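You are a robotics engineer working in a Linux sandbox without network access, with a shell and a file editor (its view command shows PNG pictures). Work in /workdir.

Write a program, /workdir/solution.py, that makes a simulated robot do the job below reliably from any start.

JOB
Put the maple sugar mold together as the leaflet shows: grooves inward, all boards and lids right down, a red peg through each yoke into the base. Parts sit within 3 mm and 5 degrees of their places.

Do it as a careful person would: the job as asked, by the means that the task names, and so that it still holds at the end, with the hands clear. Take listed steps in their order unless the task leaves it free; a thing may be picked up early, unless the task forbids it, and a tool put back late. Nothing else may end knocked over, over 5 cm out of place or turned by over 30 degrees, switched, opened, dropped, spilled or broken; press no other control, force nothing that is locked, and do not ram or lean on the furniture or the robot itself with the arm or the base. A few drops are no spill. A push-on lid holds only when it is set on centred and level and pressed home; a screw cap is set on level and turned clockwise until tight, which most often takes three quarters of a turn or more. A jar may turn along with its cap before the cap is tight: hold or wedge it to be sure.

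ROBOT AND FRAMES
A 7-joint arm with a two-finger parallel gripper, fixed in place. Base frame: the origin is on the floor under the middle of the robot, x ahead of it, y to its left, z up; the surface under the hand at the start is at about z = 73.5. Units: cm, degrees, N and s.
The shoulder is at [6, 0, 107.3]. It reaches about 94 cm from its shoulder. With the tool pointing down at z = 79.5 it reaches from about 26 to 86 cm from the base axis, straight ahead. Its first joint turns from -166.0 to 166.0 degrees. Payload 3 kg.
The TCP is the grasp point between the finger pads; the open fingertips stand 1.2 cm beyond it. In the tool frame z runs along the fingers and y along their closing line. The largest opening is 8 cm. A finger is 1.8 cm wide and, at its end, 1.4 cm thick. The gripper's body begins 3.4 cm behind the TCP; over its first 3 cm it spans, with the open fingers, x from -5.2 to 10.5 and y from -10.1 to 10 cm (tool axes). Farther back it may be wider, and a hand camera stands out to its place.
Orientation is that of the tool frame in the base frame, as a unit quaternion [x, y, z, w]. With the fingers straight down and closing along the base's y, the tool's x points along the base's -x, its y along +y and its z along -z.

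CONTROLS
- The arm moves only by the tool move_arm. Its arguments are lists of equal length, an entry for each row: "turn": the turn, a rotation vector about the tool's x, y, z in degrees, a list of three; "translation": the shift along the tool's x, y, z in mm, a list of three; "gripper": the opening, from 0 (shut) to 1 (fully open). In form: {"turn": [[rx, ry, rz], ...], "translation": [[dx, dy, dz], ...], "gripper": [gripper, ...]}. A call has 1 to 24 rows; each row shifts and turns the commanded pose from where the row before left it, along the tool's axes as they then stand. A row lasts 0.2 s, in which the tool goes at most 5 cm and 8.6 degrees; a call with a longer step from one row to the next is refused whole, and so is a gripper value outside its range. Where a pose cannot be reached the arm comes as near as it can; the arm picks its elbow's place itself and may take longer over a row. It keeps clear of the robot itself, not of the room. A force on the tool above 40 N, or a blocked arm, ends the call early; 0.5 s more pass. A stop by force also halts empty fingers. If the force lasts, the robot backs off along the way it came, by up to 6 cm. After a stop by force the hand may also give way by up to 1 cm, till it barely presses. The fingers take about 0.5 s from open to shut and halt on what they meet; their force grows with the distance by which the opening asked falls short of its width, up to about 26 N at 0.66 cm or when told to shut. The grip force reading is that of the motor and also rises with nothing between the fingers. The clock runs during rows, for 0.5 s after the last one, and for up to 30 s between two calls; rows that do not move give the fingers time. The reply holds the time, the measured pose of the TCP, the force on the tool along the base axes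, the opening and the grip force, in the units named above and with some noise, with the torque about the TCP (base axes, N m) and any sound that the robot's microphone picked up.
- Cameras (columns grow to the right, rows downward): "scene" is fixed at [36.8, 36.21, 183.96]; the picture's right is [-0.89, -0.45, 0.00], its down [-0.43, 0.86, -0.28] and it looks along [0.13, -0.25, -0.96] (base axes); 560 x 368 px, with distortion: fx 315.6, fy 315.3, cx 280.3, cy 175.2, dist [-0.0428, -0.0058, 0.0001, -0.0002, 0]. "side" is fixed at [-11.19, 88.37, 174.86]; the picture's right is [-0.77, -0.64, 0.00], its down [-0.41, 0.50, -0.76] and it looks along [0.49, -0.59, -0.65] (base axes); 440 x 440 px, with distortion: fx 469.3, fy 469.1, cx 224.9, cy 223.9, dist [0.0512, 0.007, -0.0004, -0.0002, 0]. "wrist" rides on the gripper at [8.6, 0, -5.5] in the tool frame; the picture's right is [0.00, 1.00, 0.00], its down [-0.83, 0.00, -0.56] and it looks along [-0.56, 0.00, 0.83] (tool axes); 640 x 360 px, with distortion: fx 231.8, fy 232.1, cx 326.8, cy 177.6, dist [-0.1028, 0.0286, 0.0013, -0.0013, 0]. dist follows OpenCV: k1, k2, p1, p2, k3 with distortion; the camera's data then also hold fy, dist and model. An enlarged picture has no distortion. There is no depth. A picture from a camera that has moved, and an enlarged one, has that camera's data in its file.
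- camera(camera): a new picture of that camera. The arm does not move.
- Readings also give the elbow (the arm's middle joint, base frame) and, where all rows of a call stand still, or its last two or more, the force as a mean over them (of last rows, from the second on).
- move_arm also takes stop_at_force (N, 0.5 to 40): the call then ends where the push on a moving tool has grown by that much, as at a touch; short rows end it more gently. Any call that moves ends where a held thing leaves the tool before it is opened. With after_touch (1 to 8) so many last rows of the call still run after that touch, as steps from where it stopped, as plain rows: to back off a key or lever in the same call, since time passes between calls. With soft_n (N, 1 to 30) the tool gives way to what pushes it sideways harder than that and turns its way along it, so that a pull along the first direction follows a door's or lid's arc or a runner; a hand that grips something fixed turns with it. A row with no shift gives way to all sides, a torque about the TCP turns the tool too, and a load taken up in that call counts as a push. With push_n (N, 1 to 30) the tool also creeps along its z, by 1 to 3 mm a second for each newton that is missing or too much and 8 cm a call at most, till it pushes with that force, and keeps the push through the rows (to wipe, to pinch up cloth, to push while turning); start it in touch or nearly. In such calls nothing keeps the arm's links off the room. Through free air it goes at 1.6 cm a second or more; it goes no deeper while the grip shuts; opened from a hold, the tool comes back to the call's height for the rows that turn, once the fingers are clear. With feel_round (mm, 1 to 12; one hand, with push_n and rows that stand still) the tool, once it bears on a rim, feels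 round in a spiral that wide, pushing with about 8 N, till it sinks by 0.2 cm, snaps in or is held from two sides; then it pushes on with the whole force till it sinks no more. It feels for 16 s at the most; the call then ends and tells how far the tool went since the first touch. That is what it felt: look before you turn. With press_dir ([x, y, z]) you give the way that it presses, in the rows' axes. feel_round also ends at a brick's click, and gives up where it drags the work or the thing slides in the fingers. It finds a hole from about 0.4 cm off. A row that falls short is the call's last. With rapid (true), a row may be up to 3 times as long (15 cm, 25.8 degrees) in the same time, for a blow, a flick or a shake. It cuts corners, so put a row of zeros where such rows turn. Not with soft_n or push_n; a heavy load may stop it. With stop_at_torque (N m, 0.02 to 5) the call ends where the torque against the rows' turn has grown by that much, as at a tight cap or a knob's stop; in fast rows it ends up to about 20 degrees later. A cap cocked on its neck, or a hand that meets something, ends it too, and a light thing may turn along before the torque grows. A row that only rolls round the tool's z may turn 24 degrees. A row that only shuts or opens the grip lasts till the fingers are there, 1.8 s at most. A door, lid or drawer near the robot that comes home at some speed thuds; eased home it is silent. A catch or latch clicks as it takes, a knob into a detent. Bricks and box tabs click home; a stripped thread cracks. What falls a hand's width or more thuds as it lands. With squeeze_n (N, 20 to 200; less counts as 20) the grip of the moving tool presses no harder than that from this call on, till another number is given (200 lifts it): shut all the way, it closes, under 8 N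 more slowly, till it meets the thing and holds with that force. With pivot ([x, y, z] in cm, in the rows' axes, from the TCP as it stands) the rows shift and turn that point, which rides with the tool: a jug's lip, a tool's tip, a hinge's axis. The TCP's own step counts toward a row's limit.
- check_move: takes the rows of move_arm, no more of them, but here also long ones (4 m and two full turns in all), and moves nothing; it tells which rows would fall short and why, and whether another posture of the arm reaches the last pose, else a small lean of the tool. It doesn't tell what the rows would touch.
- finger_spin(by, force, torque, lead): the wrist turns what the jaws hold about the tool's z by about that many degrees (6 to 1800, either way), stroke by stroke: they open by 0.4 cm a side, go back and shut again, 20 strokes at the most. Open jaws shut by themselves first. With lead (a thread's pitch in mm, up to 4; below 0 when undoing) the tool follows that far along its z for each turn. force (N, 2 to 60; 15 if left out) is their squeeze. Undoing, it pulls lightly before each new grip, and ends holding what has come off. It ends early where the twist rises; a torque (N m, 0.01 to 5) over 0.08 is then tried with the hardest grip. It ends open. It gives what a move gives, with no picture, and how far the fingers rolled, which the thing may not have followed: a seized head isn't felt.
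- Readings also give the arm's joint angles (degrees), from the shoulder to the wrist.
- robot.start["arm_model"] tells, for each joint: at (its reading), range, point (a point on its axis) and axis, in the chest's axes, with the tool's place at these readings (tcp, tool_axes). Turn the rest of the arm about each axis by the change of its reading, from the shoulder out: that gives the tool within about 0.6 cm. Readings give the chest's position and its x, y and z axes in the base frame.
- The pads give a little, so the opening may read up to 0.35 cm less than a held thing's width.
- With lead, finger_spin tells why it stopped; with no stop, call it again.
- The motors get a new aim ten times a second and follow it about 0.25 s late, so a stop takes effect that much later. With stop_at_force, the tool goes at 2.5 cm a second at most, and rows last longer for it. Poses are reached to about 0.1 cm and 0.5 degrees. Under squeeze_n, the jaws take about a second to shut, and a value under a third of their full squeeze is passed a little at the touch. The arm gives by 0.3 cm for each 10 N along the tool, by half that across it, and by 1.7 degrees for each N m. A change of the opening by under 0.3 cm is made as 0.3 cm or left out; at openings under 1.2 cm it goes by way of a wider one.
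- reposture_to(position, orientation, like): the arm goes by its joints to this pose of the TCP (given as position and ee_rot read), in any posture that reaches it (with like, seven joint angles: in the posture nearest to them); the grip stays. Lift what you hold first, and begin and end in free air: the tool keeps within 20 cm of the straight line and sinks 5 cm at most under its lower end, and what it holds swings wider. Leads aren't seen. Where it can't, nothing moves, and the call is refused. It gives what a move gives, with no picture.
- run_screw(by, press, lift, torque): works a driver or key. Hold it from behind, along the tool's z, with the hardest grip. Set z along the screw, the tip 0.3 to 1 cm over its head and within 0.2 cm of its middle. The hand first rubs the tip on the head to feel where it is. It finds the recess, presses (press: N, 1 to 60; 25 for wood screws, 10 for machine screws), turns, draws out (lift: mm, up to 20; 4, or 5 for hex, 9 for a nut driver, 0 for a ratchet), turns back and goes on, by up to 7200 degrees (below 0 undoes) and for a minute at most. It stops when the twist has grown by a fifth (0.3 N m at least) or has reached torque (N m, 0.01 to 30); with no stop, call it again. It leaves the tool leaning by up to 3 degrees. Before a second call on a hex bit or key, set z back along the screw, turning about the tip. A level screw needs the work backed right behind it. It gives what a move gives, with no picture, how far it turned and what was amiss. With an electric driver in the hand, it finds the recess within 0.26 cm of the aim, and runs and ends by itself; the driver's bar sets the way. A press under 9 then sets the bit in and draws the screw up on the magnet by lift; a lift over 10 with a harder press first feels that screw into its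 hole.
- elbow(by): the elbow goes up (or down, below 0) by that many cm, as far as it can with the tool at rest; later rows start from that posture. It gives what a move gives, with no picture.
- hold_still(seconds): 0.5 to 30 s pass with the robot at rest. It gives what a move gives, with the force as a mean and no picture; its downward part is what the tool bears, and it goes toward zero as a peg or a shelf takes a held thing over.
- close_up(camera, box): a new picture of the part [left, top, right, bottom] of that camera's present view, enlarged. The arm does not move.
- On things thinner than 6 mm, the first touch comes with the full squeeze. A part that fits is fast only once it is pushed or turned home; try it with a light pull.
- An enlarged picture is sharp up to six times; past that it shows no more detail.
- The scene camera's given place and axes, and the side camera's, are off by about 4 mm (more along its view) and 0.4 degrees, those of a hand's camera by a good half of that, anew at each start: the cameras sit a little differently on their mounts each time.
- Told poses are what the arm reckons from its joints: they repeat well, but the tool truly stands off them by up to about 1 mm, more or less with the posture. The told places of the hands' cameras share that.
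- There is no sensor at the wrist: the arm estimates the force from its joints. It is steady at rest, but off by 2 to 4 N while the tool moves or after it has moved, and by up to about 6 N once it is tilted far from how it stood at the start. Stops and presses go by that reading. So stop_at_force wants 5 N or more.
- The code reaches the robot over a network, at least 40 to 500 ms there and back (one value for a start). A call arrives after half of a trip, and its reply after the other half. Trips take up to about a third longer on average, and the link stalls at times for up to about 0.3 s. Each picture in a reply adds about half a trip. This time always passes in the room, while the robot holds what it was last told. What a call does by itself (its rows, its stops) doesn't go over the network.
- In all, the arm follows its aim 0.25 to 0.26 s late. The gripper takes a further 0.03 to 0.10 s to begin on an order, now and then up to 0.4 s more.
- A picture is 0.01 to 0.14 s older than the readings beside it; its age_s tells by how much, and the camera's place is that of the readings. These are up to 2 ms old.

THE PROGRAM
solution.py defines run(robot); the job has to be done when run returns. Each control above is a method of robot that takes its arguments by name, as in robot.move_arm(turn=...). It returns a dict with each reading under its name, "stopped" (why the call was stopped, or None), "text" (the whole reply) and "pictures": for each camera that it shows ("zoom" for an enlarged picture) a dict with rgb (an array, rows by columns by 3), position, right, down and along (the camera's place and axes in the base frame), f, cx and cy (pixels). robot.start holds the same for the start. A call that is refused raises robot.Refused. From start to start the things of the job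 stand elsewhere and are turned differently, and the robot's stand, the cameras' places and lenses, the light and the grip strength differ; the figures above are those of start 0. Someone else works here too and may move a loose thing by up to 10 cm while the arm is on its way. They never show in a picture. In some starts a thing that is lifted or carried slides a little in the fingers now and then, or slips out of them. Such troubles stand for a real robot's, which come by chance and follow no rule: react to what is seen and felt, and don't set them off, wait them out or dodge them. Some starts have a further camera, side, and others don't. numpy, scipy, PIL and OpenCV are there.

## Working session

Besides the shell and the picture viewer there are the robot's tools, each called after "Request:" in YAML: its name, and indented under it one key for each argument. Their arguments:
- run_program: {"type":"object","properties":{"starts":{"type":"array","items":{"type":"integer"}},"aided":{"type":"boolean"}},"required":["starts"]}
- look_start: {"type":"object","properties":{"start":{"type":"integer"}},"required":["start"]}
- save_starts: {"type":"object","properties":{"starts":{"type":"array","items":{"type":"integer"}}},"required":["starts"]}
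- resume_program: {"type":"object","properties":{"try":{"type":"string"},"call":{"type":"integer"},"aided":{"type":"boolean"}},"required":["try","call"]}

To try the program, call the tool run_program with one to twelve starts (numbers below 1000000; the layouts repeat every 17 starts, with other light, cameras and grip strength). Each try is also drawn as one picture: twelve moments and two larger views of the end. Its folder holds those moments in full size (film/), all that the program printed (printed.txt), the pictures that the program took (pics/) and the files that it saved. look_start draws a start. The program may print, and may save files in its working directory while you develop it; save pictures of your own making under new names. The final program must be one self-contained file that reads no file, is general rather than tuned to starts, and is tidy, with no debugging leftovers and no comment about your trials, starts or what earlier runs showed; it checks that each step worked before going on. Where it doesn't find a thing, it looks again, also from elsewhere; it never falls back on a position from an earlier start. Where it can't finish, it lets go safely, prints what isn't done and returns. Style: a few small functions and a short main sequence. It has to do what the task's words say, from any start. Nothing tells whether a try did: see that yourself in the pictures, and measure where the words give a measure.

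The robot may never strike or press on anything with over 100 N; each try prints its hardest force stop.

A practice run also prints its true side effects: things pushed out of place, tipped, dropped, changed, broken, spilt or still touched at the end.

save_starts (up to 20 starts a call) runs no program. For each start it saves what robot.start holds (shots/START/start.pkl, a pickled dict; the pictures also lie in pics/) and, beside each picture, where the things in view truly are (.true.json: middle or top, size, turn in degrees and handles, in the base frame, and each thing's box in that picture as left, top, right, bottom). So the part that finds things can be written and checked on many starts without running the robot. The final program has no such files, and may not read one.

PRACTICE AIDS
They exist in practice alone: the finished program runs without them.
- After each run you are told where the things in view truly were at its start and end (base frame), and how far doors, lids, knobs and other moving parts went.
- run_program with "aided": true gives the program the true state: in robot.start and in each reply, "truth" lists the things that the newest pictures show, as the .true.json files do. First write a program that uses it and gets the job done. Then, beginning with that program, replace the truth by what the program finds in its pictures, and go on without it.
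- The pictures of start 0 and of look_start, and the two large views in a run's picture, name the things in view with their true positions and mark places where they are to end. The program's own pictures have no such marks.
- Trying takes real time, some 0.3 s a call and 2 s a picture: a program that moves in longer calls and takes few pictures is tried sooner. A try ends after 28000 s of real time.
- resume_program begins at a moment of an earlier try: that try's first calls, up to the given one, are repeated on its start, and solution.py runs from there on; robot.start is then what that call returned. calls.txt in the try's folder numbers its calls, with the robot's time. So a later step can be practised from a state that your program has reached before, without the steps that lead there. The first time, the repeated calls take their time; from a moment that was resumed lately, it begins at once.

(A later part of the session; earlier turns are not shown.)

```bash
cd /workdir && cat src/p1_* src/p2_* src/p3_*
```

```text
"""Assemble the maple sugar mold: side boards, cross boards, yokes, pegs, lids.

Parts are located by fitting edge models of them to pictures of the wrist camera.
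Lengths are in cm, angles in degrees, and a pose is a 4 x 4 matrix.
"""
import contextlib
import functools
import itertools

import cv2
import numpy as np
from numpy.linalg import inv, norm
from scipy import ndimage
from scipy.linalg import eigvalsh
from scipy.optimize import least_squares
from scipy.spatial import ConvexHull
from scipy.spatial.transform import Rotation
from scipy.special import expit

UP = np.array([0.0, 0.0, 1.0])


# ---------------------------------------------------------------- poses

def frame(rotation, place):
    pose = np.eye(4)
    pose[:3, :3], pose[:3, 3] = rotation, place
    return pose


def shift(x=0.0, y=0.0, z=0.0):
    return frame(np.eye(3), (x, y, z))


def raised(pose, height):
    return shift(z=height) @ pose


def turn(x=0.0, y=0.0, z=0.0):
    return frame(Rotation.from_rotvec((x, y, z), degrees=True).as_matrix(), 0)


def turns(vectors):
    """The poses that turn by each of these rotation vectors."""
    poses = np.tile(np.eye(4), (*vectors.shape[:-1], 1, 1))
    poses[..., :3, :3] = Rotation.from_rotvec(vectors.reshape(-1, 3), degrees=True).as_matrix().reshape(*vectors.shape, 3)
    return poses


def step(six):
    """The pose that shifts by six[:3] and turns by the rotation vector six[3:]."""
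    return shift(*six[:3]) @ turn(*six[3:])


def six_of(pose):
    return np.r_[pose[:3, 3], Rotation.from_matrix(pose[:3, :3]).as_rotvec(degrees=True)]


def apply(pose, points):
    return np.asarray(points) @ pose[:3, :3].T + pose[:3, 3]


def unit(vectors):
    return vectors / (norm(vectors, axis=-1, keepdims=True) + 1e-12)


def dot(a, b):
    return np.sum(a * b, axis=-1)


def heading(vector):
    return np.degrees(np.arctan2(vector[1], vector[0]))


def wrap(angle, period=360):
    return (angle + period / 2) % period - period / 2


# ---------------------------------------------------------------- shapes

YELLOW, ORANGE, RUST, BROWN, DARK, RED, PAPER = range(7)


def box(x, y, z):
    """A box from three ranges; a single number stands for a centred width."""
    return np.array([(-r / 2, r / 2) if np.isscalar(r) else sorted(r) for r in (x, y, z)], float).T


def gaps(middles, width, length):
    """The ranges that are left of a centred length when slots of this width are cut at the middles."""
    ends = [-length / 2, *[m + side * width / 2 for m in middles for side in (-1, 1)], length / 2]
    return list(zip(ends[::2], ends[1::2]))


def box_edges(boxes, bevel, spacing):
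    """Samples on the edges of a union of boxes: point, tangent, two face normals, radius."""
    cuts = [np.unique(boxes[:, :, axis].round(4)) for axis in range(3)]
    cells = np.stack(np.meshgrid(*[(c[1:] + c[:-1]) / 2 for c in cuts], indexing="ij"), -1)[..., None, :]
    solid = np.pad(((cells > boxes[:, 0]) & (cells < boxes[:, 1])).all(-1).any(-1), 1)
    for a, b, c in ((0, 1, 2), (1, 2, 0), (2, 0, 1)):
        grid, (tangent, u, v) = solid.transpose(a, b, c), np.eye(3)[[a, b, c]]
        for i, j, k in np.ndindex(len(cuts[a]) - 1, len(cuts[b]), len(cuts[c])):
            four = grid[i + 1, j:j + 2, k:k + 2]
            if four.sum() % 2:
                convex = four.sum() == 1
                su, sv = (1 - 2 * np.argwhere(four == convex)[0]) * (1 if convex else -1)
                low, high = cuts[a][i:i + 2]
                count = int((high - low) / spacing + 0.6)
                for t in low + (high - low) * (np.arange(count) + 0.5) / max(count, 1):
                    yield t * tangent + cuts[b][j] * u + cuts[c][k] * v, tangent, su * u, sv * v, bevel * convex


class Shape:
    """A solid of boxes and upright rods (x, y, z0, z1, radius), with samples along its edges."""

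    def __init__(self, boxes, rods, edges):
        self.boxes, self.rods, self.edges = np.reshape(boxes, (-1, 2, 3)), np.reshape(rods, (-1, 5)), edges
        self.points, self.tangents, self.face_a, self.face_b, self.radii, self.colours = map(np.array, zip(*edges))
        hulls = [*self.boxes, *[box((x - r, x + r), (y - r, y + r), (z0, z1)) for x, y, z0, z1, r in self.rods]]
        self.corners = np.reshape([list(itertools.product(*hull.T)) for hull in hulls], (-1, 3))
        self.middle = (self.points.min(0) + self.points.max(0)) / 2

    def __add__(self, other):
        return Shape(np.r_[self.boxes, other.boxes], np.r_[self.rods, other.rods], self.edges + other.edges)

    def placed(self, pose):
        """This shape after a shift and quarter turns about the vertical."""
        rods = [(*apply(pose, (x, y, z0)), z1 + pose[2, 3], radius) for x, y, z0, z1, radius in self.rods]
        edges = [(apply(pose, e[0]), *(pose[:3, :3] @ v for v in e[1:4]), *e[4:]) for e in self.edges]
        return Shape(np.sort(apply(pose, self.boxes), axis=1), rods, edges)

    def outline(self, eye):
        """The edge samples as they show from eye, and beside each a point just outside the solid."""
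        sight = unit(eye - self.points)
        graze, middle = unit(np.cross(self.tangents, sight)), self.face_a + self.face_b
        graze *= np.where(dot(graze, middle) < 0, -1, 1)[:, None]
        crease = dot(sight, self.face_a) * dot(sight, self.face_b) > 0
        outward = np.where(crease[:, None], unit(middle), graze)
        points = self.points + self.radii[:, None] * (outward - middle)
        return points, points + (0.05 + 0.3 * self.radii * norm(middle, axis=1))[:, None] * outward

    def holds(self, points, margin):
        """Which points lie in the solid or within margin of it."""
        spread = points[:, None]
        inside = ((spread > self.boxes[:, 0] - margin) & (spread < self.boxes[:, 1] + margin)).all(2).any(1)
        for x, y, z0, z1, radius in self.rods:
            inside |= (norm(points[:, :2] - (x, y), axis=1) < radius + margin) \
                & (abs(points[:, 2] - (z0 + z1) / 2) < (z1 - z0) / 2 + 0.2 + margin)
        return inside

    def hides(self, points, eye):
        """Which points cannot be seen from eye through this solid."""
        ray = eye - points + 1e-9
        ends = (self.boxes[None] - points[:, None, None]) / ray[:, None, None]
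        enter, leave = ends.min(2).max(2), ends.max(2).min(2)
        hidden = ((np.maximum(enter, 0) < leave) & (leave < 1)).any(1)
        for x, y, z0, z1, radius in self.rods:
            span = np.clip(np.sort(((z0, z1) - points[:, 2:]) / ray[:, 2:]), 0, 1)
            offset = points[:, :2] - (x, y)
            nearest = np.clip(-dot(offset, ray[:, :2]) / dot(ray[:, :2], ray[:, :2]), *span.T)
            hidden |= (span[:, 0] < span[:, 1]) & (norm(offset + nearest[:, None] * ray[:, :2], axis=1) < radius)
        return hidden


def block(colour, *boxes, bevel=0.0, spacing=0.35):
    return Shape(boxes, [], [(*edge, colour) for edge in box_edges(np.array(boxes), bevel, spacing)])


def rod(colour, z0, z1, radius):
    edges = [(z * UP, side * UP, 0 * UP, 0 * UP, radius, colour) for z in np.arange(z0 + 0.1, z1, 0.2) for side in (1, -1)]
    return Shape([], [(0, 0, z0, z1, radius)], edges)


def ring(colour, z, radius, x=0.0, face=UP):
    """The rim of a hole or of a rod's flat end."""
    spokes = [turn(z=angle)[:3, 0] for angle in range(0, 360, 15)]
    return Shape([], [], [((x, 0, z) + radius * out, np.cross(UP, out), face, out, 0, colour) for out in spokes])


def collides(solids, others, margin):
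    """Whether any of the solids comes within margin of one of the others; each is a shape and a pose."""
    for shape, pose in solids:
        mine = apply(pose, shape.corners)
        low, high = mine.min(0) - margin, mine.max(0) + margin
        for other, place in others:
            theirs = apply(place, other.corners)
            if (theirs.max(0) > low).all() and (theirs.min(0) < high).all() and (
                    other.holds(apply(inv(place) @ pose, shape.points), margin).any()
                    or shape.holds(apply(inv(pose) @ place, other.points), margin).any()):
                return True
    return False


def lowest(solids):
    return min(apply(pose, shape.corners)[:, 2].min() for shape, pose in solids)


def apart(shape, a, b):
    """How far a corner of the shape goes at most between two poses."""
    return norm(apply(a, shape.corners) - apply(b, shape.corners), axis=1).max()

# ---------------------------------------------------------------- the parts

TABLE = 73.5
GROOVES = (-10.4, -5.2, 0.0, 5.2, 10.4)
RACK_SLOTS = (-8.4, -4.2, 0.0, 4.2, 8.4)
STILL, ACROSS, DOWN = np.eye(4), turn(z=90), turn(y=180)
HALF_TURN = [STILL, turn(z=180)]


class Kind:
    """A sort of thing.

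    count: how many there are; seats: the kinds and poses of the parts that it holds;
    stance: how it stands; same: turns that leave it as it is;
    width, grip_z: where the fingers take it; entry: how deep it goes into its seat; foot: a corner of its foot.
    """

    def __init__(self, name, shape, count=1, seats=(), stance=STILL, same=HALF_TURN,
                 width=0.0, grip_z=0.0, entry=0.0, foot=(0, 0)):
        self.name, self.shape, self.count, self.seats, self.stance, self.same = name, shape, count, seats, stance, same
        self.width, self.grip_z, self.entry, self.foot = width, grip_z, entry, foot

    @functools.cache
    def filled(self, seats):
        """Its shape with parts in these seats."""
        return sum((self.seats[s][0].shape.placed(self.seats[s][1]) for s in seats), self.shape)


SIDE = Kind("side board", block(
    YELLOW, box(28, (-0.65, 0.25), (0, 4.8)), box(23, (-0.65, 0.25), (0, 5.6)),
    *[box(x, (-0.65, 0.25), (0, 5.6)) for x in gaps((0,), 26.62, 28)],
    *[box(x, 1.3, (0, 5.6)) for x in gaps(GROOVES, 0.94, 23)]),
    count=2, same=[STILL], width=1.3, grip_z=4.7, entry=0.8, foot=(14, 0))
CROSS = Kind("cross board", block(RUST, box(5.6, 0.8, (0, 4.8)), bevel=0.14, spacing=0.15),
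             count=5, width=0.8, grip_z=3.7, entry=4.8, foot=(2.8, 0))
YOKE = Kind("yoke", block(DARK, box(10, 1.6, (1.8, 3.2)), *[box(x, 1.6, (0, 3.2)) for x in gaps((0,), 7.9, 10)],
                          spacing=0.2) + ring(DARK, 3.2, 0.47),
            count=2, width=1.6, grip_z=3.4, entry=2.6, foot=(3.9, 0))
PEG = Kind("peg", ring(YELLOW, 0, 0.265, face=-UP) + rod(YELLOW, 0.35, 6.6, 0.4)
           + ring(RED, 6.5, 0.8, face=-UP) + rod(RED, 6.7, 8.3, 0.895) + ring(RED, 8.6, 0.665),
           count=2, same=[turn(z=a) for a in range(0, 360, 30)], width=1.8, grip_z=7.9, entry=6.5)
LID = Kind("lid", block(ORANGE, box(6.2, 5, (0.8, 1.5)), box(4.76, 4.16, (0, 0.8)), bevel=0.12, spacing=0.2)
           + ring(DARK, 1.56, 0.86, face=-UP) + rod(DARK, 1.7, 3.3, 0.895) + ring(DARK, 3.6, 0.665),
           count=4, width=1.8, grip_z=3.0, entry=0.8, foot=(2.4, 2.1))
PARTS = (SIDE, CROSS, YOKE, PEG, LID)

BASE = Kind("base", block(
    ORANGE, box(31.2, 11.6, (0, 1.6)), *[box(31.2, y, (0, 2.4)) for y in gaps((-3.15, 3.15), 1.45, 11.6)],
    *[box(x, 11.6, (0, 2.4)) for x in gaps((0,), 28.17, 31.2)], spacing=0.5)
    + ring(ORANGE, 2.4, 0.46, -12.4) + ring(ORANGE, 2.4, 0.46, 12.4),
    seats=[(SIDE, side @ shift(0, -3.15, 1.6)) for side in HALF_TURN]
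    + [(CROSS, shift(x, 0, 2.4) @ ACROSS) for x in GROOVES]
    + [(YOKE, shift(x, 0, 4.6) @ ACROSS) for x in (-12.4, 12.4)]
    + [(PEG, shift(x, 0, 1.3)) for x in (-12.4, 12.4)]
    + [(LID, shift(x, 0, 6.4) @ ACROSS) for x in (-7.8, -2.6, 2.6, 7.8)])
RIM_HEIGHT = 2.4
# The base's top edges: a frame in the middle of each, with y pointing inward, and its half length.
RIMS = [(turn(z=angle) @ shift(0, -across, RIM_HEIGHT), along)
        for angle, across, along in ((0, 5.8, 15.6), (90, 15.6, 5.8), (180, 5.8, 15.6), (270, 15.6, 5.8))]
SIDE_RACK = Kind("side board rack", block(
    BROWN, box(13, 9.6, (0, 0.6)), *[box(13, y, (0, 1.95)) for y in gaps((-2.7, 2.7), 1.45, 9.6)]),
    seats=[(SIDE, side @ shift(0, -2.7, 0.6)) for side in HALF_TURN])
CROSS_RACK = Kind("cross board rack", block(
    BROWN, box(7.4, 21, (0, 0.6)), *[box(7.4, y, (0, 1.8)) for y in gaps(RACK_SLOTS, 0.96, 21)],
    *[box(x, 21, (0, 1.8)) for x in gaps((0,), 5.8, 7.4)]),
    seats=[(CROSS, shift(0, y, 0.6)) for y in RACK_SLOTS])
PEG_BLOCK = Kind("peg block", block(BROWN, box(9.4, 4.3, (0, 4.7)), spacing=0.25),
                 seats=[(PEG, shift(x, 0, 0.6)) for x in (-2.45, 2.45)])
LEAFLET = Kind("leaflet", block(PAPER, box((-0.2, 0), 42, (0, 30)), spacing=0.7), stance=shift(z=0.55) @ turn(y=30))
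FIXTURES = (SIDE_RACK, CROSS_RACK, PEG_BLOCK, LEAFLET)

BODY = block(DARK, box(6.4, 20.2, (-10.5, -3.5)), box((-5.2, 0), 5, (-10.5, -4)), box((6, 10.5), 6, (-10.5, -4.3)),
             box(10, 10, (-28, -9)), spacing=1)
FINGER = block(DARK, box(1.9, (0.06, 1.5), (-1.0, 1.15)), box(2.2, (0.6, 2.2), (-2.2, -0.7)), box(2.4, (1, 2.9), (-3.6, -2)))


def hand_at(tool, opening):
    return [(BODY, tool)] + [(FINGER, tool @ side @ shift(y=opening / 2)) for side in HALF_TURN]


class Thing:
    """Something on the table, with the parts that sit in its seats."""

    def __init__(self, kind, pose, seats=()):
        self.kind, self.pose = kind, pose
        self.parts = {seat: Thing(kind.seats[seat][0], pose @ kind.seats[seat][1]) for seat in seats}

    @property
    def whole(self):
        return self.kind.filled(tuple(sorted(self.parts)))

    @property
    def middle(self):
        return apply(self.pose, self.kind.shape.middle)

    @property
    def corners(self):
        return apply(self.pose, self.kind.shape.corners)

    @property
    def upright(self):
        return self.pose[2, 2] > 0.99

    def members(self):
        return [self, *self.parts.values()]

    def move_to(self, pose):
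        motion = pose @ inv(self.pose)
        for member in self.members():
            member.pose = motion @ member.pose


@contextlib.contextmanager
def moved(part, pose):
    """Suppose for a while that the part had this pose."""
    actual, part.pose = part.pose, pose
    yield
    part.pose = actual
```

```bash
cd /workdir && cat src/p4_* src/p5_*
```

```text
# ---------------------------------------------------------------- fitting shapes to pictures

MOUNT = shift(8.565, 0, -5.513) @ turn(y=-34.24) @ turn(z=90)
LIGHT_AND_HUES = np.array([[1, 1, 1], [6, -6, 0], [0, 5, -5]], np.float32) / 3
RANDOM = np.random.default_rng(0)


class View:
    """An enlarged, undistorted picture from the wrist, with the poses of the tool and of the camera."""

    def __init__(self, picture, mount):
        told = frame(np.c_[picture["right"], picture["down"], picture["along"]], picture["position"])
        self.tool = step(six_of(told)) @ inv(MOUNT)
        self.camera, self.hand = self.tool @ mount, []
        self.f, self.centre = picture["f"], np.array([picture["cx"], picture["cy"]])
        self.rgb = picture["rgb"].astype(np.float32)
        self.tones = np.log(cv2.GaussianBlur(self.rgb, (0, 0), 0.7) + 14) @ LIGHT_AND_HUES.T

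    def pixels(self, points):
        seen = apply(inv(self.camera), points)
        return self.centre + self.f * seen[..., :2] / np.maximum(seen[..., 2:], 0.1)

    def covers(self, pixels, margin=3):
        return ((pixels > margin) & (pixels < np.array(self.rgb.shape[1::-1]) - 1 - margin)).all(-1)

    def sample(self, pixels):
        return cv2.remap(self.tones, pixels.astype(np.float32), None, cv2.INTER_LINEAR,
                         borderMode=cv2.BORDER_REPLICATE)


def visible_edges(view, shape, pose, others):
    """The points and tangents, in the base frame, of those edge samples that the view can show."""
    eye = view.camera[:3, 3]
    points, probes = (apply(pose, p) for p in shape.outline(apply(inv(pose), eye)))
    keep = np.flatnonzero(view.covers(view.pixels(points)))
    for other, place in [(shape, pose), *view.hand, *others]:
        local = inv(place)
        keep = keep[~other.hides(apply(local, probes[keep]), apply(local, eye))]
    return points[keep], shape.tangents[keep] @ pose[:3, :3].T


def edge_profiles(view, points, tangents, pivot, reach):
    """Edge strength across each sample, and how a small step of the pivot frame moves the sample."""
    pixels = view.pixels(points)
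    along = unit(view.pixels(points + 0.01 * tangents) - pixels)
    across = along[:, ::-1] * (1, -1)
    moves = [(view.pixels(apply(pivot @ step(d) @ inv(pivot), points)) - pixels) / 1e-3 for d in 1e-3 * np.eye(6)]
    line = pixels[:, None] + np.arange(-reach - 1, reach + 2)[:, None] * across[:, None]
    tones = np.mean([view.sample(line + k * along[:, None]) for k in (-3, -1.5, 0, 1.5, 3)], 0)
    return norm(tones[:, 2:] - tones[:, :-2], axis=2), dot(np.array(moves), across).T


def best_step(strength, motion, sigma):
    """Annealed random search for the step that lays the most samples on edges."""
    reach = strength.shape[1] // 2
    merit = strength ** 2 / (strength ** 2 + 0.15 ** 2)
    best, spread = np.zeros((1, 6)), 1.0
    blur = max(1.0, np.median(norm(motion * sigma, axis=1)) / 4)
    for _ in range(5):
        wide = ndimage.gaussian_filter1d(ndimage.maximum_filter1d(merit, int(blur) | 1), max(blur / 2, 0.6))
        tries = np.r_[best, best[RANDOM.integers(len(best), size=900)] + RANDOM.normal(size=(900, 6)) * sigma * spread]
        column = np.clip(np.rint(tries @ motion.T).astype(int) + reach, 0, 2 * reach)
        score = wide[np.arange(len(wide)), column].mean(1) - 0.004 * ((tries / sigma) ** 2).sum(1)
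        best, spread, blur = tries[np.argsort(-score)[:12]], spread * 0.5, max(1.0, blur * 0.55)
    return best[0]


def edge_peaks(strength):
    """For each column of the profiles: the place of its peak, if it is one, and the peak's merit."""
    left, mid, right = strength[:, :-2], strength[:, 1:-1], strength[:, 2:]
    peak = (mid > left) & (mid >= right)
    places = np.arange(mid.shape[1]) - mid.shape[1] // 2 + (right - left) / (2 * np.maximum(2 * mid - left - right, 1e-6))
    return np.where(peak, places, 99), peak * mid ** 2 / (mid ** 2 + 0.12 ** 2)


class Fit:
    """The pose of a shape in some views, sought within about sigma (a step of the pivot frame) of a guess.

    support is the share of its edges that the pictures bear out, in the direction where that is least.
    """

    def __init__(self, views, shape, guess, sigma, others=(), pivot=None):
        self.views, self.guess, self.pivot = views, guess, guess if pivot is None else pivot
        self.pose, self.moved, self.information = guess, np.zeros(6), np.zeros((6, 6))
        self.support = self.share = 0.0
        sigma = np.array(sigma, float)
        for window in (None, 2.5, 1.5, 1.0):
            seen = [(view, *visible_edges(view, shape, self.pose, others)) for view in views]
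            self.count = sum(len(points) for _, points, _ in seen)
            if self.count < 12:
                return
            strength, motion = self.profiles(seen, 6)
            if window:
                change = self.polish(strength, motion, sigma, window)
            else:
                reach = int(np.clip(3 * np.percentile(norm(motion * sigma, axis=1), 90), 6, 90))
                change = best_step(*self.profiles(seen, reach, 1 + self.count // 500), sigma)
            self.moved = six_of(step(self.moved) @ step(change))
            self.pose = self.pivot @ step(self.moved) @ inv(self.pivot) @ guess

    def profiles(self, seen, reach, thin=1):
        each = [edge_profiles(view, points[::thin], tangents[::thin], self.pivot @ step(self.moved), reach)
                for view, points, tangents in seen if len(points)]
        return map(np.concatenate, zip(*each))

    def polish(self, strength, motion, sigma, window):
        """Robust least squares on the nearest edge peaks."""
        places, merit = edge_peaks(strength)
        change, rows = np.zeros(6), np.arange(len(places))
        for _ in range(6):
            miss = places - (motion @ change)[:, None]
            weights = merit * np.exp(-0.5 * (miss / window) ** 2)
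            pick = weights.argmax(1)
            weighted = motion.T * weights[rows, pick] / 1.5 ** 2
            self.information = weighted @ motion
            change = change + np.linalg.solve(self.information + np.diag(sigma ** -2.0),
                                              weighted @ miss[rows, pick] - (self.moved + change) / sigma ** 2)
        matched, ways = (merit * (abs(miss) < 1.5)).max(1) > 0.4, unit(motion[:, :3])
        self.share, spare = matched.mean(), 6 * np.eye(3)
        self.support = eigvalsh(ways[matched].T @ ways[matched] + self.share * spare, ways.T @ ways + spare)[0]
        return change

    def steadied(self, sigma):
        """The pose blended with a guess that is good to sigma, unless the picture contradicts it."""
        noise = inv(self.information + 1e-3 * np.eye(6)) + np.diag([0.01, 0.01, 0.01, 0.04, 0.04, 0.04]) ** 2
        prior = np.diag(np.square(sigma))
        weighted = np.linalg.solve(noise + prior, self.moved)
        if self.moved @ weighted > 20:
            return self.pose
        return self.pivot @ step(prior @ weighted) @ inv(self.pivot) @ self.guess


def calibrated_mount(fits):
    """The camera's seat on the hand that makes all these fits of one flat-lying thing agree."""
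    arm_noise = 0.03 ** 2 * np.eye(6)
    weights = [np.linalg.cholesky(inv(inv(f.information) / 4 + arm_noise)).T for f in fits]
    seen = [inv(f.views[0].camera) @ f.pose for f in fits]
    lying = shift(*fits[0].pose[:2, 3], TABLE) @ turn(z=heading(fits[0].pose[:, 0]))

    def misfit(x):
        errors = [w @ six_of(inv(lying @ step(x[6:])) @ f.views[0].tool @ MOUNT @ step(x[:6]) @ s)
                  for w, f, s in zip(weights, fits, seen)]
        return np.concatenate([*errors, x / ([0.25] * 6 + [5, 5, 0.07, 0.06, 0.06, 5])])

    return MOUNT @ step(least_squares(misfit, np.zeros(12)).x[:6])


# ---------------------------------------------------------------- searching pictures for a shape

# Against the table top: the ranges of hue (from red toward yellow), of saturation and of lightness.
COLOUR_RANGES = {
    YELLOW: ((53, 72), (0.14, 0.9), (-1.5, 2)), ORANGE: ((42, 56), (0.2, 0.9), (-1.8, 2)),
    RUST: ((18, 42), (0.42, 1.4), (-2.2, 2)), BROWN: ((22, 52), (0.14, 0.58), (-2.4, -0.2)),
    DARK: ((-20, 42), (0.05, 0.36), (-3, -0.25)), RED: ((-8, 17), (0.45, 2), (-2, 2)),
    PAPER: ((5, 60), (0.035, 0.2), (-0.5, 2))}
ON_TABLE = np.array([1, 1, 0.1, 0.05, 0.05, 5.0])
TUMBLED = np.array([1, 1, 1, 8, 8, 8.0])


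def light_and_tint(view):
    red, green, blue = np.log(cv2.GaussianBlur(view.rgb, (0, 0), 1.0) + 6).transpose(2, 0, 1)
    return (red + green + blue) / 3, red - green + 1j * (green - blue)


def table_grid(spacing):
    """A square grid of points on the table's level, all around the robot."""
    return np.mgrid[-110:110:spacing, -110:110:spacing, TABLE:TABLE + 0.5][..., 0].transpose(1, 2, 0)


def lookup(image, pixels):
    """The image's values at the nearest pixels; those beyond its border get the border's."""
    columns, rows = np.moveaxis(np.clip(pixels + 0.5, 0, np.array(image.shape[1::-1]) - 1).astype(np.int32), -1, 0)
    return image[rows, columns]


def charted(chart, points):
    """The values at these points of a chart that has one for each point of table_grid(1)."""
    return lookup(chart, points[..., 1::-1] + 110)


def table_tint(views):
    """The commonest tint in the middle of the views."""
    tints = np.ravel([light_and_tint(view)[1][60:220:4, 200:440:4] for view in views])
    tries = RANDOM.choice(tints, 300)
    commonest = tries[(abs(tries[:, None] - tints) < 0.02).sum(1).argmax()]
    return tints[abs(tints - commonest) < 0.04].mean()


def silhouette(view, shape, pose):
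    mask = np.zeros(view.rgb.shape[:2], np.uint8)
    for corners in apply(pose, shape.corners).reshape(-1, 8, 3):
        if apply(inv(view.camera), corners)[:, 2].min() > 1:
            cv2.fillConvexPoly(mask, cv2.convexHull(np.rint(view.pixels(corners)).astype(np.int32)), 1)
    return cv2.dilate(mask, np.ones((3, 3))) > 0


def within(values, low, high, softness):
    return expit((values - low) / softness) * expit((high - values) / softness)


def evidence(view, tint, known):
    """For each pixel, what speaks for each colour and for edges of each direction, leaving out known things."""
    light, tints = light_and_tint(view)
    hue, saturation = np.angle(tints - tint, deg=True), abs(tints - tint)
    light -= np.percentile(light[saturation <= np.percentile(saturation, 15)], 70)
    colours = np.zeros((*light.shape, len(COLOUR_RANGES)), np.float32)
    for colour, (hues, saturations, lights) in COLOUR_RANGES.items():
        plausible = within(saturation, *saturations, 0.015) * within(light, *lights, 0.06)
        colours[..., colour] = plausible * (0.7 * within(hue, hues[0] - 7, hues[1] + 9, 2) + 0.3 * within(hue, *hues, 2))
    dy, dx = np.gradient(view.tones, axis=(0, 1))
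    edges = np.dstack([dot(dx, dx), 2 * dot(dx, dy), dot(dy, dy)])
    maps = np.dstack([colours - 0.5, edges / (edges[..., :1] + edges[..., 2:] + 0.06 ** 2)])
    for shape, pose in known:
        maps[silhouette(view, shape, pose), np.bincount(shape.colours).argmax()] = 0
        traced = np.zeros(light.shape, np.uint8)
        for pixel in view.pixels(visible_edges(view, shape, pose, [])[0]):
            cv2.circle(traced, np.rint(pixel).astype(int).tolist(), 2, 1, -1)
        maps[traced > 0, -3:] = 0
    for shape, pose in view.hand:
        maps[silhouette(view, shape, pose)] = 0
    maps = ndimage.gaussian_filter(maps, (1.5, 1.5, 0))
    maps[[0, -1]] = maps[:, [0, -1]] = 0
    return maps


class Search:
    """Finds a shape by its colours and edges in several views."""

    def __init__(self, views, tint, shape, known):
        self.views, self.shape, self.known = views, shape, known
        self.maps = [evidence(view, tint, known) for view in views]
        outward = shape.face_a + shape.face_b
        on_rod = ~outward.any(1)
        spokes = unit(RANDOM.normal(size=outward.shape) * (1, 1, 0)) * (shape.radii[:, None] + 0.7)
        outside = shape.points + np.where(on_rod[:, None], spokes, 0.6 * outward)
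        free = RANDOM.permutation(np.flatnonzero(~shape.holds(outside, 0.3)))
        pick = free[np.argsort(np.arange(len(free)) % 7, kind="stable")][:96]
        self.colours = shape.colours[pick]
        self.probes = np.float32([(shape.points - 0.22 * outward)[pick], outside[pick], shape.points[pick],
                                  (shape.points + 0.2 * shape.tangents)[pick]])

    def score(self, poses, count=96):
        """High where the shape's colours fill its outline and end there, at edges."""
        if len(poses) > 500:
            return np.concatenate([self.score(some, count) for some in np.array_split(poses, 2)])
        total, probes, colours = 0, self.probes[:, :count], self.colours[:count]
        for view, maps in zip(self.views, self.maps):
            local = np.float32(inv(view.camera) @ poses)
            seen = local[:, :3, :3] @ probes.reshape(-1, 3).T + local[:, :3, 3:]
            x, y = (view.f * seen[:, i] / np.maximum(seen[:, 2], 0.1) + view.centre[i] for i in (0, 1))
            cells = (np.clip(y + 0.5, 0, maps.shape[0] - 1).astype(np.int32) * maps.shape[1]
                     + np.clip(x + 0.5, 0, maps.shape[1] - 1).astype(np.int32)) * maps.shape[2]
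            (inside, outside, edge, _), x, y = (np.split(a, 4, axis=1) for a in (cells, x, y))
            nx, ny, flat = y[3] - y[2], x[2] - x[3], maps.ravel()
            edge = edge + len(COLOUR_RANGES)
            across = (flat[edge] * nx * nx + flat[edge + 1] * nx * ny + flat[edge + 2] * ny * ny) / (nx * nx + ny * ny + 1e-6)
            total = total + (flat[inside + colours] - 0.6 * flat[outside + colours] + across).mean(1)
        return total

    def places(self):
        """Places on the table where the shape's colours show."""
        places = table_grid(0.8).reshape(-1, 3) + UP * min(3, self.shape.middle[2])
        places = places[abs(norm(places[:, :2], axis=1) - 62) < 38]
        shown = sum(lookup(maps[..., np.unique(self.colours)].max(2), view.pixels(places))
                    for view, maps in zip(self.views, self.maps))
        return places[np.argsort(-shown)[:np.clip((shown > 0.15).sum(), 200, 4000)]]

    def candidates(self, stances, places, sigma):
        """The best poses after a random climb from these stances and places, the best first."""
        count = 30000
        poses = turns(RANDOM.uniform(0, 360, (count, 1)) * UP) @ np.array(stances)[RANDOM.integers(len(stances), size=count)]
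        poses[:, :2, 3] += (RANDOM.choice(places, count) - poses[:, :3, :3] @ self.shape.middle)[:, :2]
        poses[:, 2, 3] += TABLE
        poses = poses[np.argsort(-self.score(poses, 24))[:1500]]
        corners = np.c_[self.shape.corners, np.ones(len(self.shape.corners))]
        for keep, size in ((200, 1.0), (120, 0.8), (80, 0.6), (60, 0.45), (50, 0.3), (40, 0.2), (40, 0.15)):
            poses = poses[np.argsort(-self.score(poses))[:keep]]
            noise = RANDOM.normal(size=(keep, 30, 6)) * sigma * size * (np.arange(30) > 0)[:, None]
            tries = turns(noise[..., 3:]) @ poses[:, None]
            tries[..., :3, 3] += (poses[:, None] - tries)[..., :3, :] @ np.r_[self.shape.middle, 1] + noise[..., :3]
            tries[..., 2, 3] += np.maximum(0, TABLE - 0.15 - (tries[..., 2, :] @ corners.T).min(-1))
            poses = tries[np.arange(keep), self.score(tries.reshape(-1, 4, 4)).reshape(keep, 30).argmax(1)]
        chosen = []
        for pose in poses[np.argsort(-self.score(poses))]:
            if all(apart(self.shape, pose, other) > 2 for other in chosen):
                chosen.append(pose)
        return chosen[:6]

    def judge(self, pose, sigma):
        """How well edges and colours bear this pose out, from 0 to 1, and the pose fitted to the edges."""
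        fit = Fit(self.views, self.shape, pose, sigma * 0.35, self.known, shift(*apply(pose, self.shape.middle)))
        inside = apply(fit.pose, self.probes[0])
        buried = sum((shape.holds(apply(inv(place), inside), -0.1) for shape, place in self.known), np.zeros(len(inside))) > 0
        if buried.mean() > (0.55 if self.shape is PEG.shape else 0.1):
            return 0, fit.pose
        shown = np.concatenate([lookup(maps, view.pixels(inside))[~buried, self.colours[~buried]]
                                for view, maps in zip(self.views, self.maps)])
        return fit.support * (0.5 + 0.5 * shown.sum() / (abs(shown).sum() + 3)), fit.pose

    def ranked(self, poses, sigma):
        return sorted((self.judge(pose, sigma) for pose in poses), key=lambda verdict: -verdict[0])
```

```bash
cd /workdir && cat src/p6_* src/p7_*
```

```text
# ---------------------------------------------------------------- the arm

SHOULDER = np.array([6.0, 0.0, 107.3])
TRAVEL_LEVEL = TABLE + 11.5


class Trouble(Exception):
    """A step did not work; what follows has to look afresh."""


def azimuth(place):
    return heading(place[:3] - SHOULDER)


def posture(tool):
    """The hand's spin, sideways lean and inward lean, counted from the arm's direction."""
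    tool = turn(z=-azimuth(tool[:, 3])) @ tool
    axis = np.cross(tool[:3, 2], UP)
    lean = unit(axis) * np.degrees(np.arctan2(norm(axis), -tool[2, 2]))
    return wrap(heading(-(turn(*-lean) @ tool)[:, 0]) - 45) + 45, lean[0], lean[1]


def posed(place, spin, sideways, inward):
    return shift(*place) @ turn(z=azimuth(place)) @ turn(sideways, inward) @ turn(z=spin) @ DOWN


def stretch_and_fold(tool):
    """How far the arm has to reach from the shoulder to its wrist, and how far the wrist is then bent."""
    hand = apply(tool, (0, 0, -20.7)) - SHOULDER
    along, aside = hand @ tool[:3, 2], norm(np.cross(hand, tool[:3, 2])) - 8.8
    stretch = np.hypot(along, aside)
    forearm = np.arccos(min(1, (stretch ** 2 + 39.3 ** 2 - 32.7 ** 2) / (2 * 39.3 * stretch)))
    return stretch, np.degrees(np.arctan2(aside, along) - forearm) - 12


def reachable(tool):
    (spin, sideways, inward), (stretch, fold) = posture(tool), stretch_and_fold(tool)
    return 30 < stretch < 71.3 and fold < 115 and abs(spin - 45) + 0.8 * abs(sideways) < 147 \
        and inward > -48 and tool[2, 2] < 0.05 and backed(tool, 22)[2, 3] > TABLE + 11


def strain(tool):
    """How awkward a pose is for the arm."""
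    (spin, sideways, inward), (stretch, fold) = posture(tool), stretch_and_fold(tool)
    return ((spin - 45) / 240) ** 2 + (sideways ** 2 + inward ** 2) / 28 ** 2 \
        + max(0, 40 - stretch) ** 2 / 40 + max(0, fold - 95) ** 2 / 200 + min(0, fold) ** 2 / 300


def backed(tool, distance):
    return tool @ shift(z=-distance)


def route(start, goal, level, berth):
    """Five lists of poses: back by berth, up to level, across, down, and ahead by berth to goal.

    The wrist is not wound past its stop; the wider the berth, the more the hand straightens up at the top.
    """
    ends = [np.r_[pose[:3, 3], posture(pose)] for pose in (start, backed(start, berth), backed(goal, berth), goal)]
    tops = [np.r_[end[:2], max(end[2], level), end[3], end[4:] * (1 - berth / 20)] for end in ends[1:3]]
    corners = ends[:2] + tops + ends[2:]
    for a, b in zip(corners, corners[1:]):
        swing = abs(b[3] - a[3]) + abs(azimuth(b) - azimuth(a)) + norm(b[4:] - a[4:])
        shares = np.linspace(0, 1, int(np.ceil(max(norm(b[:3] - a[:3]) / 3, swing / 7) * 1.2 - 1e-6)) + 1)[1:]
        yield [posed(at[:3], *at[3:]) for at in a + np.outer(shares + np.sin(np.pi * shares / 2) ** 2, b - a) / 2]


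class Arm:
    """The robot's arm; load is the part in its fingers, with a pose in the tool frame."""

    def __init__(self, robot):
        self.robot, self.mount, self.skew, self.gripper, self.load = robot, MOUNT, STILL, 1.0, None
        self.read(robot.start)

    def read(self, reply):
        self.stopped, self.opening, self.joints = reply["stopped"], reply["grip_width"], reply["joint angles"]
        self.told = frame(Rotation.from_quat(reply["ee_rot"]).as_matrix(), reply["position"]); self.reply = reply

    @property
    def pose(self):
        return self.told @ self.skew

    @property
    def pressing(self):
        """The options for a move that presses lightly downward."""
        return dict(push_n=8, press_dir=(-self.pose[2, :3]).tolist())

    def solids(self, tool):
        return hand_at(tool, self.opening) + ([(self.load.kind.shape, tool @ self.load.pose)] if self.load else [])

    def follow(self, poses, rest=0, **options):
        """Go through these poses, a row each. True if nothing stopped the arm."""
        rows = [six_of(inv(a) @ b) for a, b in zip([self.pose, *poses], poses)] + [np.zeros(6)] * rest
        for first in range(0, len(rows), 24):
            part = np.array(rows[first:first + 24])
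            self.read(self.robot.move_arm(turn=part[:, 3:].tolist(), translation=(10 * part[:, :3]).tolist(),
                                          gripper=[self.gripper] * len(part), **options))
            if self.stopped: LOG('STOP', self.stopped[:46], self.reply["wrist_force"], self.reply['position'], self.reply['clock'])
            if self.load and self.opening < 0.3:
                name, self.load = self.load.kind.name, None
                raise Trouble(f"the {name} fell out of the fingers")
            if self.stopped:
                return False
        return True

    def move(self, goal, stride=2.0, **options):
        """A straight move with rows of at most stride."""
        way = six_of(inv(self.pose) @ goal)
        count = int(max(norm(way[:3]) / stride, norm(way[3:]) / min(7, 4 * stride))) + 1
        return self.follow([self.pose @ step(way * (i + 1) / count) for i in range(count)], **options)

    def snags(self, legs, obstacles):
        """How bad a route is: it should cross over high, touch nothing and stay within reach."""
        back, up, across, down, ahead = legs
        high = [solid for tool in (back + up)[-1:] + across for solid in self.solids(tool)]
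        if high and (lowest(high) < TRAVEL_LEVEL or collides(high, obstacles, 1.4)):
            return np.inf
        return sum(5 * collides(self.solids(tool), obstacles, 0.1) for tool in (back + up)[1:] + down + ahead) \
            + sum(stretch > 71.6 or fold > 120 for stretch, fold in map(stretch_and_fold, sum(legs, [])))

    def travel(self, goal, obstacles):
        """Go to goal by the lowest route that is clear."""
        if abs(self.joints[2]) > 75 and not self.load:
            LOG('untangle', self.joints)
            self.untangle()
        best, berths = (np.inf, None), (0, 6, 12) if max(self.pose[2, 2], goal[2, 2]) < -0.75 else (6, 12)
        for rise, berth in sorted(itertools.product(np.arange(0, 40, 1.5), berths), key=lambda way: way[0] + 2 * way[1]):
            legs = list(route(self.pose, goal, TRAVEL_LEVEL + rise, berth))
            best = min((self.snags(legs, obstacles) + 1e-3 * (rise + 2 * berth), legs), best, key=lambda option: option[0])
            if best[0] < 1:
                break
        if best[0] >= 1 or berth: LOG('route', best[0], rise, berth, [len(l) for l in best[1]])
        if not self.follow(sum(best[1], []), rest=1):
            raise Trouble("the arm was stopped on its way")
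        miss = six_of(inv(self.pose) @ goal)
        if norm(miss[:3]) > 1.5 or norm(miss[3:]) > 6:
            LOG('miss', miss, posture(goal), self.reply['joint angles'])
            self.untangle()
            raise Trouble("the arm fell short")

    def untangle(self):
        """Rise and take up the arm's usual posture."""
        self.move(raised(self.pose, max(0, SHOULDER[2] - self.pose[2, 3])), 4)
        angle = azimuth(self.pose[:, 3])
        home = posed(SHOULDER + 48 * turn(z=angle)[:3, 0], 0, 0, 0)
        self.read(self.robot.reposture_to(position=home[:3, 3].tolist(), like=[angle, 0, 0, 115, 0, 65, 0],
                                          orientation=Rotation.from_matrix(home[:3, :3]).as_quat().tolist()))

    def settle(self, goal, marks, tolerance):
        """Nudge the sticking joints until the marks (points in the tool frame) lie under or over their goals."""
        for _ in range(9):
            errors = apply(goal, marks) - apply(self.pose, marks)
            if norm(errors[:, :2], axis=1).max() < tolerance and abs(errors[:, 2].mean()) < 0.1:
                break
            twist = six_of(goal @ inv(self.pose))[3:]
            twist = np.where(abs(twist) > 0.17, twist, 0)
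            middle = apply(self.pose, marks.mean(0))
            gain = 1.0 if norm(errors.mean(0)) > 0.15 else 0.6
            self.move(shift(*middle + gain * errors.mean(0)) @ turn(*gain * twist) @ shift(*-middle) @ self.pose)
        LOG('settle', _, (errors[:, :2] * 10).round(1).tolist())

    def set_opening(self, opening):
        self.gripper = float(np.clip(opening / 8, 0, 1))
        self.follow([], rest=3)

    def look(self, points=None):
        """A picture from the wrist, enlarged around these points."""
        self.read(self.robot.hold_still(seconds=0.5))
        low, high = np.array([0, 0]), np.array([640, 360])
        if points is not None:
            seen = apply(inv(self.pose @ self.mount), points)
            pixels = np.clip((327, 178) + 232 * seen[:, :2] / np.maximum(seen[:, 2:], 0.1), low, high)
            half = np.array([16, 9]) * np.clip(max((np.ptp(pixels, axis=0) / 2 + 10) / (16, 9)), 5, 20)
            middle = np.clip((pixels.min(0) + pixels.max(0)) / 2, low + half, high - half)
            low, high = middle - half, middle + half
        reply = self.robot.close_up(camera="wrist", box=[int(v) for v in (*low, *high)])
        view = View(reply["pictures"]["zoom"], self.mount)
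        view.hand, self.skew = self.solids(view.tool), frame((inv(self.told) @ view.tool)[:3, :3], 0)
        return view


# ---------------------------------------------------------------- what stands where

LOOSE = np.array([0.35, 0.35, 0.05, 0.1, 0.1, 2.0])
NUDGED = np.array([0.25, 0.25, 0.06, 0.15, 0.15, 0.8])
SEATED = np.array([0.2, 0.2, 0.2, 1.2, 1.2, 1.2])
PLAIN, SEEN, HALF_HIDDEN = 0.7, 0.5, 0.22
FACES_UP = (STILL, turn(x=180), turn(y=90), turn(y=-90), turn(x=90), turn(x=-90))


def resting(shape, rotation):
    """The shape's pose with this rotation, its middle over the origin and its lowest corner at zero."""
    pose = rotation @ shift(*-shape.middle)
    return raised(pose, -lowest([(shape, pose)]))


@functools.cache
def tumbles(shape):
    """Stances of a fallen part: resting on the table, or tilted any way and perhaps on top of something."""
    hull = ConvexHull(shape.points)
    a, b, c = shape.points[hull.simplices].transpose(1, 0, 2)
    areas = norm(np.cross(b - a, c - a), axis=1)
    normals = np.r_[RANDOM.choice(hull.equations[:, :3], 500, p=areas / areas.sum()), unit(RANDOM.normal(size=(500, 3)))]
    rotations = turns(unit(np.cross(UP, normals) + 1e-6 * (1 - UP)) * np.degrees(np.arccos(-normals[:, 2:].clip(-1, 1))))
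    return [raised(resting(shape, rotation), max(0, RANDOM.uniform(-9, 7))) for rotation in rotations]


def flipped(shape, pose):
    """The pose and its half turns about each of the shape's axes."""
    return [pose @ shift(*shape.middle) @ turn(*axis) @ shift(*-shape.middle) for axis in 180 * np.eye(4, 3)]


def righted(kind, pose):
    """Of the poses that are all the same to a part, the one that is best to grip."""
    if kind is CROSS and pose[2, 2] < 0:
        return flipped(kind.shape, pose)[0]
    return pose @ turn(z=heading(pose[2])) if kind is PEG and pose[2, 2] < 0.99 else pose


def toppled(shape, pose):
    """The pose turned onto the nearest face, about its lowest edge."""
    face = max(FACES_UP, key=lambda f: f[2, :3] @ pose[2, :3])
    level = frame(Rotation.align_vectors([UP], [pose[:3, :3] @ face[2, :3]])[0].as_matrix(), 0) @ pose
    heights = apply(pose, shape.corners)[:, 2]
    edge = shape.corners[heights < heights.min() + 0.5].mean(0)
    return shift(*apply(pose, edge) - apply(level, edge)) @ level


def levelled(kind, pose):
    """A measured pose, made level and set on the table where it nearly is so."""
    level = toppled(kind.shape, pose)
    level = shift(*apply(pose, kind.shape.middle) - apply(level, kind.shape.middle)) @ level
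    if apart(kind.shape, level, pose) > 0.25:
        return pose
    gap = lowest([(kind.shape, level)]) - TABLE
    return raised(level, -gap) if gap < 0.25 else level


class Scene:
    """The things that are known to be on the table, and those that have yet to be found."""

    def __init__(self):
        self.base = Thing(BASE, STILL)
        self.things, self.absent = [], [self.base, *[Thing(k, STILL, range(len(k.seats))) for k in FIXTURES]]
        self.views, self.failed, self.missed = [], [], []
        self.tint = self.room = self.beyond = None

    def members(self):
        return [member for thing in self.things for member in thing.members()]

    def solids(self, *but):
        return [(member.kind.shape, member.pose) for member in self.members() if member not in but]

    def spare(self, kind):
        return [m for m in self.members() if m.kind is kind and m not in self.base.members()]

    def lacks(self, kind, load):
        return sum(thing.kind is kind for thing in self.members() + [load] * bool(load)) < kind.count

    def doubt(self, tool):
        """A cost for trying again with the tool where a try has failed."""
        return 3 * sum(apart(BODY, tool, failed) < 4 for failed in self.failed)

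    def open_seats(self):
        """The empty seats of the leaflet's first step that is not complete."""
        empty = [seat for seat in range(len(BASE.seats)) if seat not in self.base.parts]
        return [seat for seat in empty if BASE.seats[seat][0] is BASE.seats[empty[0]][0]]

    def remove(self, part):
        self.things = [thing for thing in self.things if thing is not part]
        for thing in self.things:
            thing.parts = {seat: other for seat, other in thing.parts.items() if other is not part}

    def confirm(self, thing, views, sigma):
        """Fit a thing, with what it holds, near where it was. Gives the share of it that is seen there."""
        fit = Fit(views, thing.whole, thing.pose, sigma, self.solids(*thing.members()), shift(*thing.middle))
        LOG('confirm', thing.kind.name, fit.support, fit.count, fit.moved); len(views) == 1 and DRAW(views[0], thing.whole, fit.pose, self.solids(*thing.members()))
        if fit.support > SEEN:
            thing.move_to(fit.pose)
        return fit.support

    def find(self, thing):
        """Search for a thing that stands on the table. True if it is found."""
        search = Search(self.views, self.tint, thing.whole, self.solids())
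        merit, pose = search.ranked(search.candidates([thing.kind.stance], search.places(), ON_TABLE), ON_TABLE)[0]
        LOG('find', thing.kind.name, list(thing.parts), merit, six_of(pose))
        if merit > 0.4:
            thing.move_to(pose)
            self.things.append(thing)
        return merit > 0.4

    def check_rack(self, rack, load):
        """Which of the rack's seats hold a part."""
        for seat, (kind, nominal) in enumerate(rack.kind.seats):
            if seat in rack.parts or self.lacks(kind, load):
                enough = HALF_HIDDEN if rack.parts.pop(seat, None) else PLAIN
                if self.confirm(Thing(kind, rack.pose @ nominal), self.views, SEATED * (1, 1, 0.3, 1, 1, 1)) > enough:
                    rack.parts[seat] = Thing(kind, rack.pose @ nominal)

    def update(self, views, load):
        """Bring everything up to date with new views of the whole table."""
        self.views, self.tint = views, table_tint(views)
        unsure = [(0, thing) for thing in self.absent]
        for thing in list(self.things):
            support = self.confirm(thing, views, LOOSE)
            if support <= (PLAIN if thing.kind in PARTS and not thing.upright else SEEN):
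                self.remove(thing)
                unsure += [(support, thing)] * (thing.kind not in PARTS)
        self.absent = []
        for support, thing in unsure:
            if not self.find(thing) and not (thing.parts and thing is not self.base and self.find(Thing(thing.kind, STILL))):
                (self.things if support > HALF_HIDDEN else self.absent).append(thing)
        for rack in self.things:
            if rack is not self.base:
                self.check_rack(rack, load)
        for part, place in itertools.product(self.members(), self.missed):
            if part.kind in PARTS and norm(part.middle - place) < 1:
                self.remove(part)
        self.missed = []
        for kind in (YOKE, LID):
            while self.lacks(kind, load) and self.find(Thing(kind, STILL)):
                pass
        if self.things:
            self.chart()
        SNAP('survey', self, views)

    def sits_right(self, seat, views):
        """Whether the part in this seat of the base is right down, as far as the views show it."""
        part, nominal = self.base.parts[seat], self.base.pose @ BASE.seats[seat][1]
        fit = Fit(views, part.kind.shape, nominal, SEATED, self.solids(part), nominal @ shift(*part.kind.shape.middle))
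        LOG('sits', seat, fit.support, fit.count, fit.moved, apart(part.kind.shape, fit.pose, nominal)); DRAW(views[0], part.kind.shape, fit.pose, self.solids(part))
        return fit.count < 25 * len(views) or fit.support > 0.45 and apart(part.kind.shape, fit.pose, nominal) < 0.62

    def fallen(self, kind, views, hints):
        """The likeliest poses of a part that may lie any way, each with its merit, the best first."""
        search = Search(views, self.tint, kind.shape, self.solids())
        poses = search.candidates(tumbles(kind.shape), search.places(), TUMBLED)
        for rough in poses[:2]:
            nearby = apply(rough, kind.shape.middle) + 0.7 * RANDOM.normal(size=(500, 3))
            poses += search.candidates(tumbles(kind.shape), nearby, TUMBLED * 0.7)[:3]
        ranked = search.ranked(poses + hints, TUMBLED)
        flips = [flip for _, pose in ranked[:3] for flip in flipped(kind.shape, pose)]
        return sorted(search.ranked(flips, TUMBLED / 2) + ranked[3:], key=lambda verdict: -verdict[0])

    def vacancies(self, kind):
        """The empty seats for this kind, in the base and in racks: the holder, the seat and its pose."""
        return [(thing, seat, thing.pose @ nominal) for thing in self.things
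                for seat, (wanted, nominal) in enumerate(thing.kind.seats) if wanted is kind and seat not in thing.parts]

    def adopt(self, kind, pose):
        """Add a part that was found again: to the seat that it sits in, else as a loose one."""
        pose = levelled(kind, righted(kind, pose))
        for holder, seat, nominal in self.vacancies(kind):
            if any(apart(kind.shape, pose @ same, nominal) < 0.5 for same in kind.same):
                holder.parts[seat] = Thing(kind, nominal)
                return
        self.things.append(Thing(kind, pose))

    def chart(self):
        """For each square cm: how far around it the table is bare, and how far it lies beyond all the things."""
        grid = table_grid(1)
        bare = np.any([view.covers(view.pixels(grid))
                       & (abs(lookup(light_and_tint(view)[1], view.pixels(grid)) - self.tint) < 0.07)
                       for view in self.views], 0)
        cells = np.concatenate([(thing.corners - grid[0, 0])[:, 1::-1] for thing in self.things]).astype(np.int32)
        amid = cv2.fillConvexPoly(np.zeros(bare.shape, np.uint8), cv2.convexHull(cells), 1)
        beyond = ndimage.distance_transform_edt(amid == 0)
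        self.room, self.beyond = ndimage.distance_transform_edt(bare & (beyond < 3)), beyond
```

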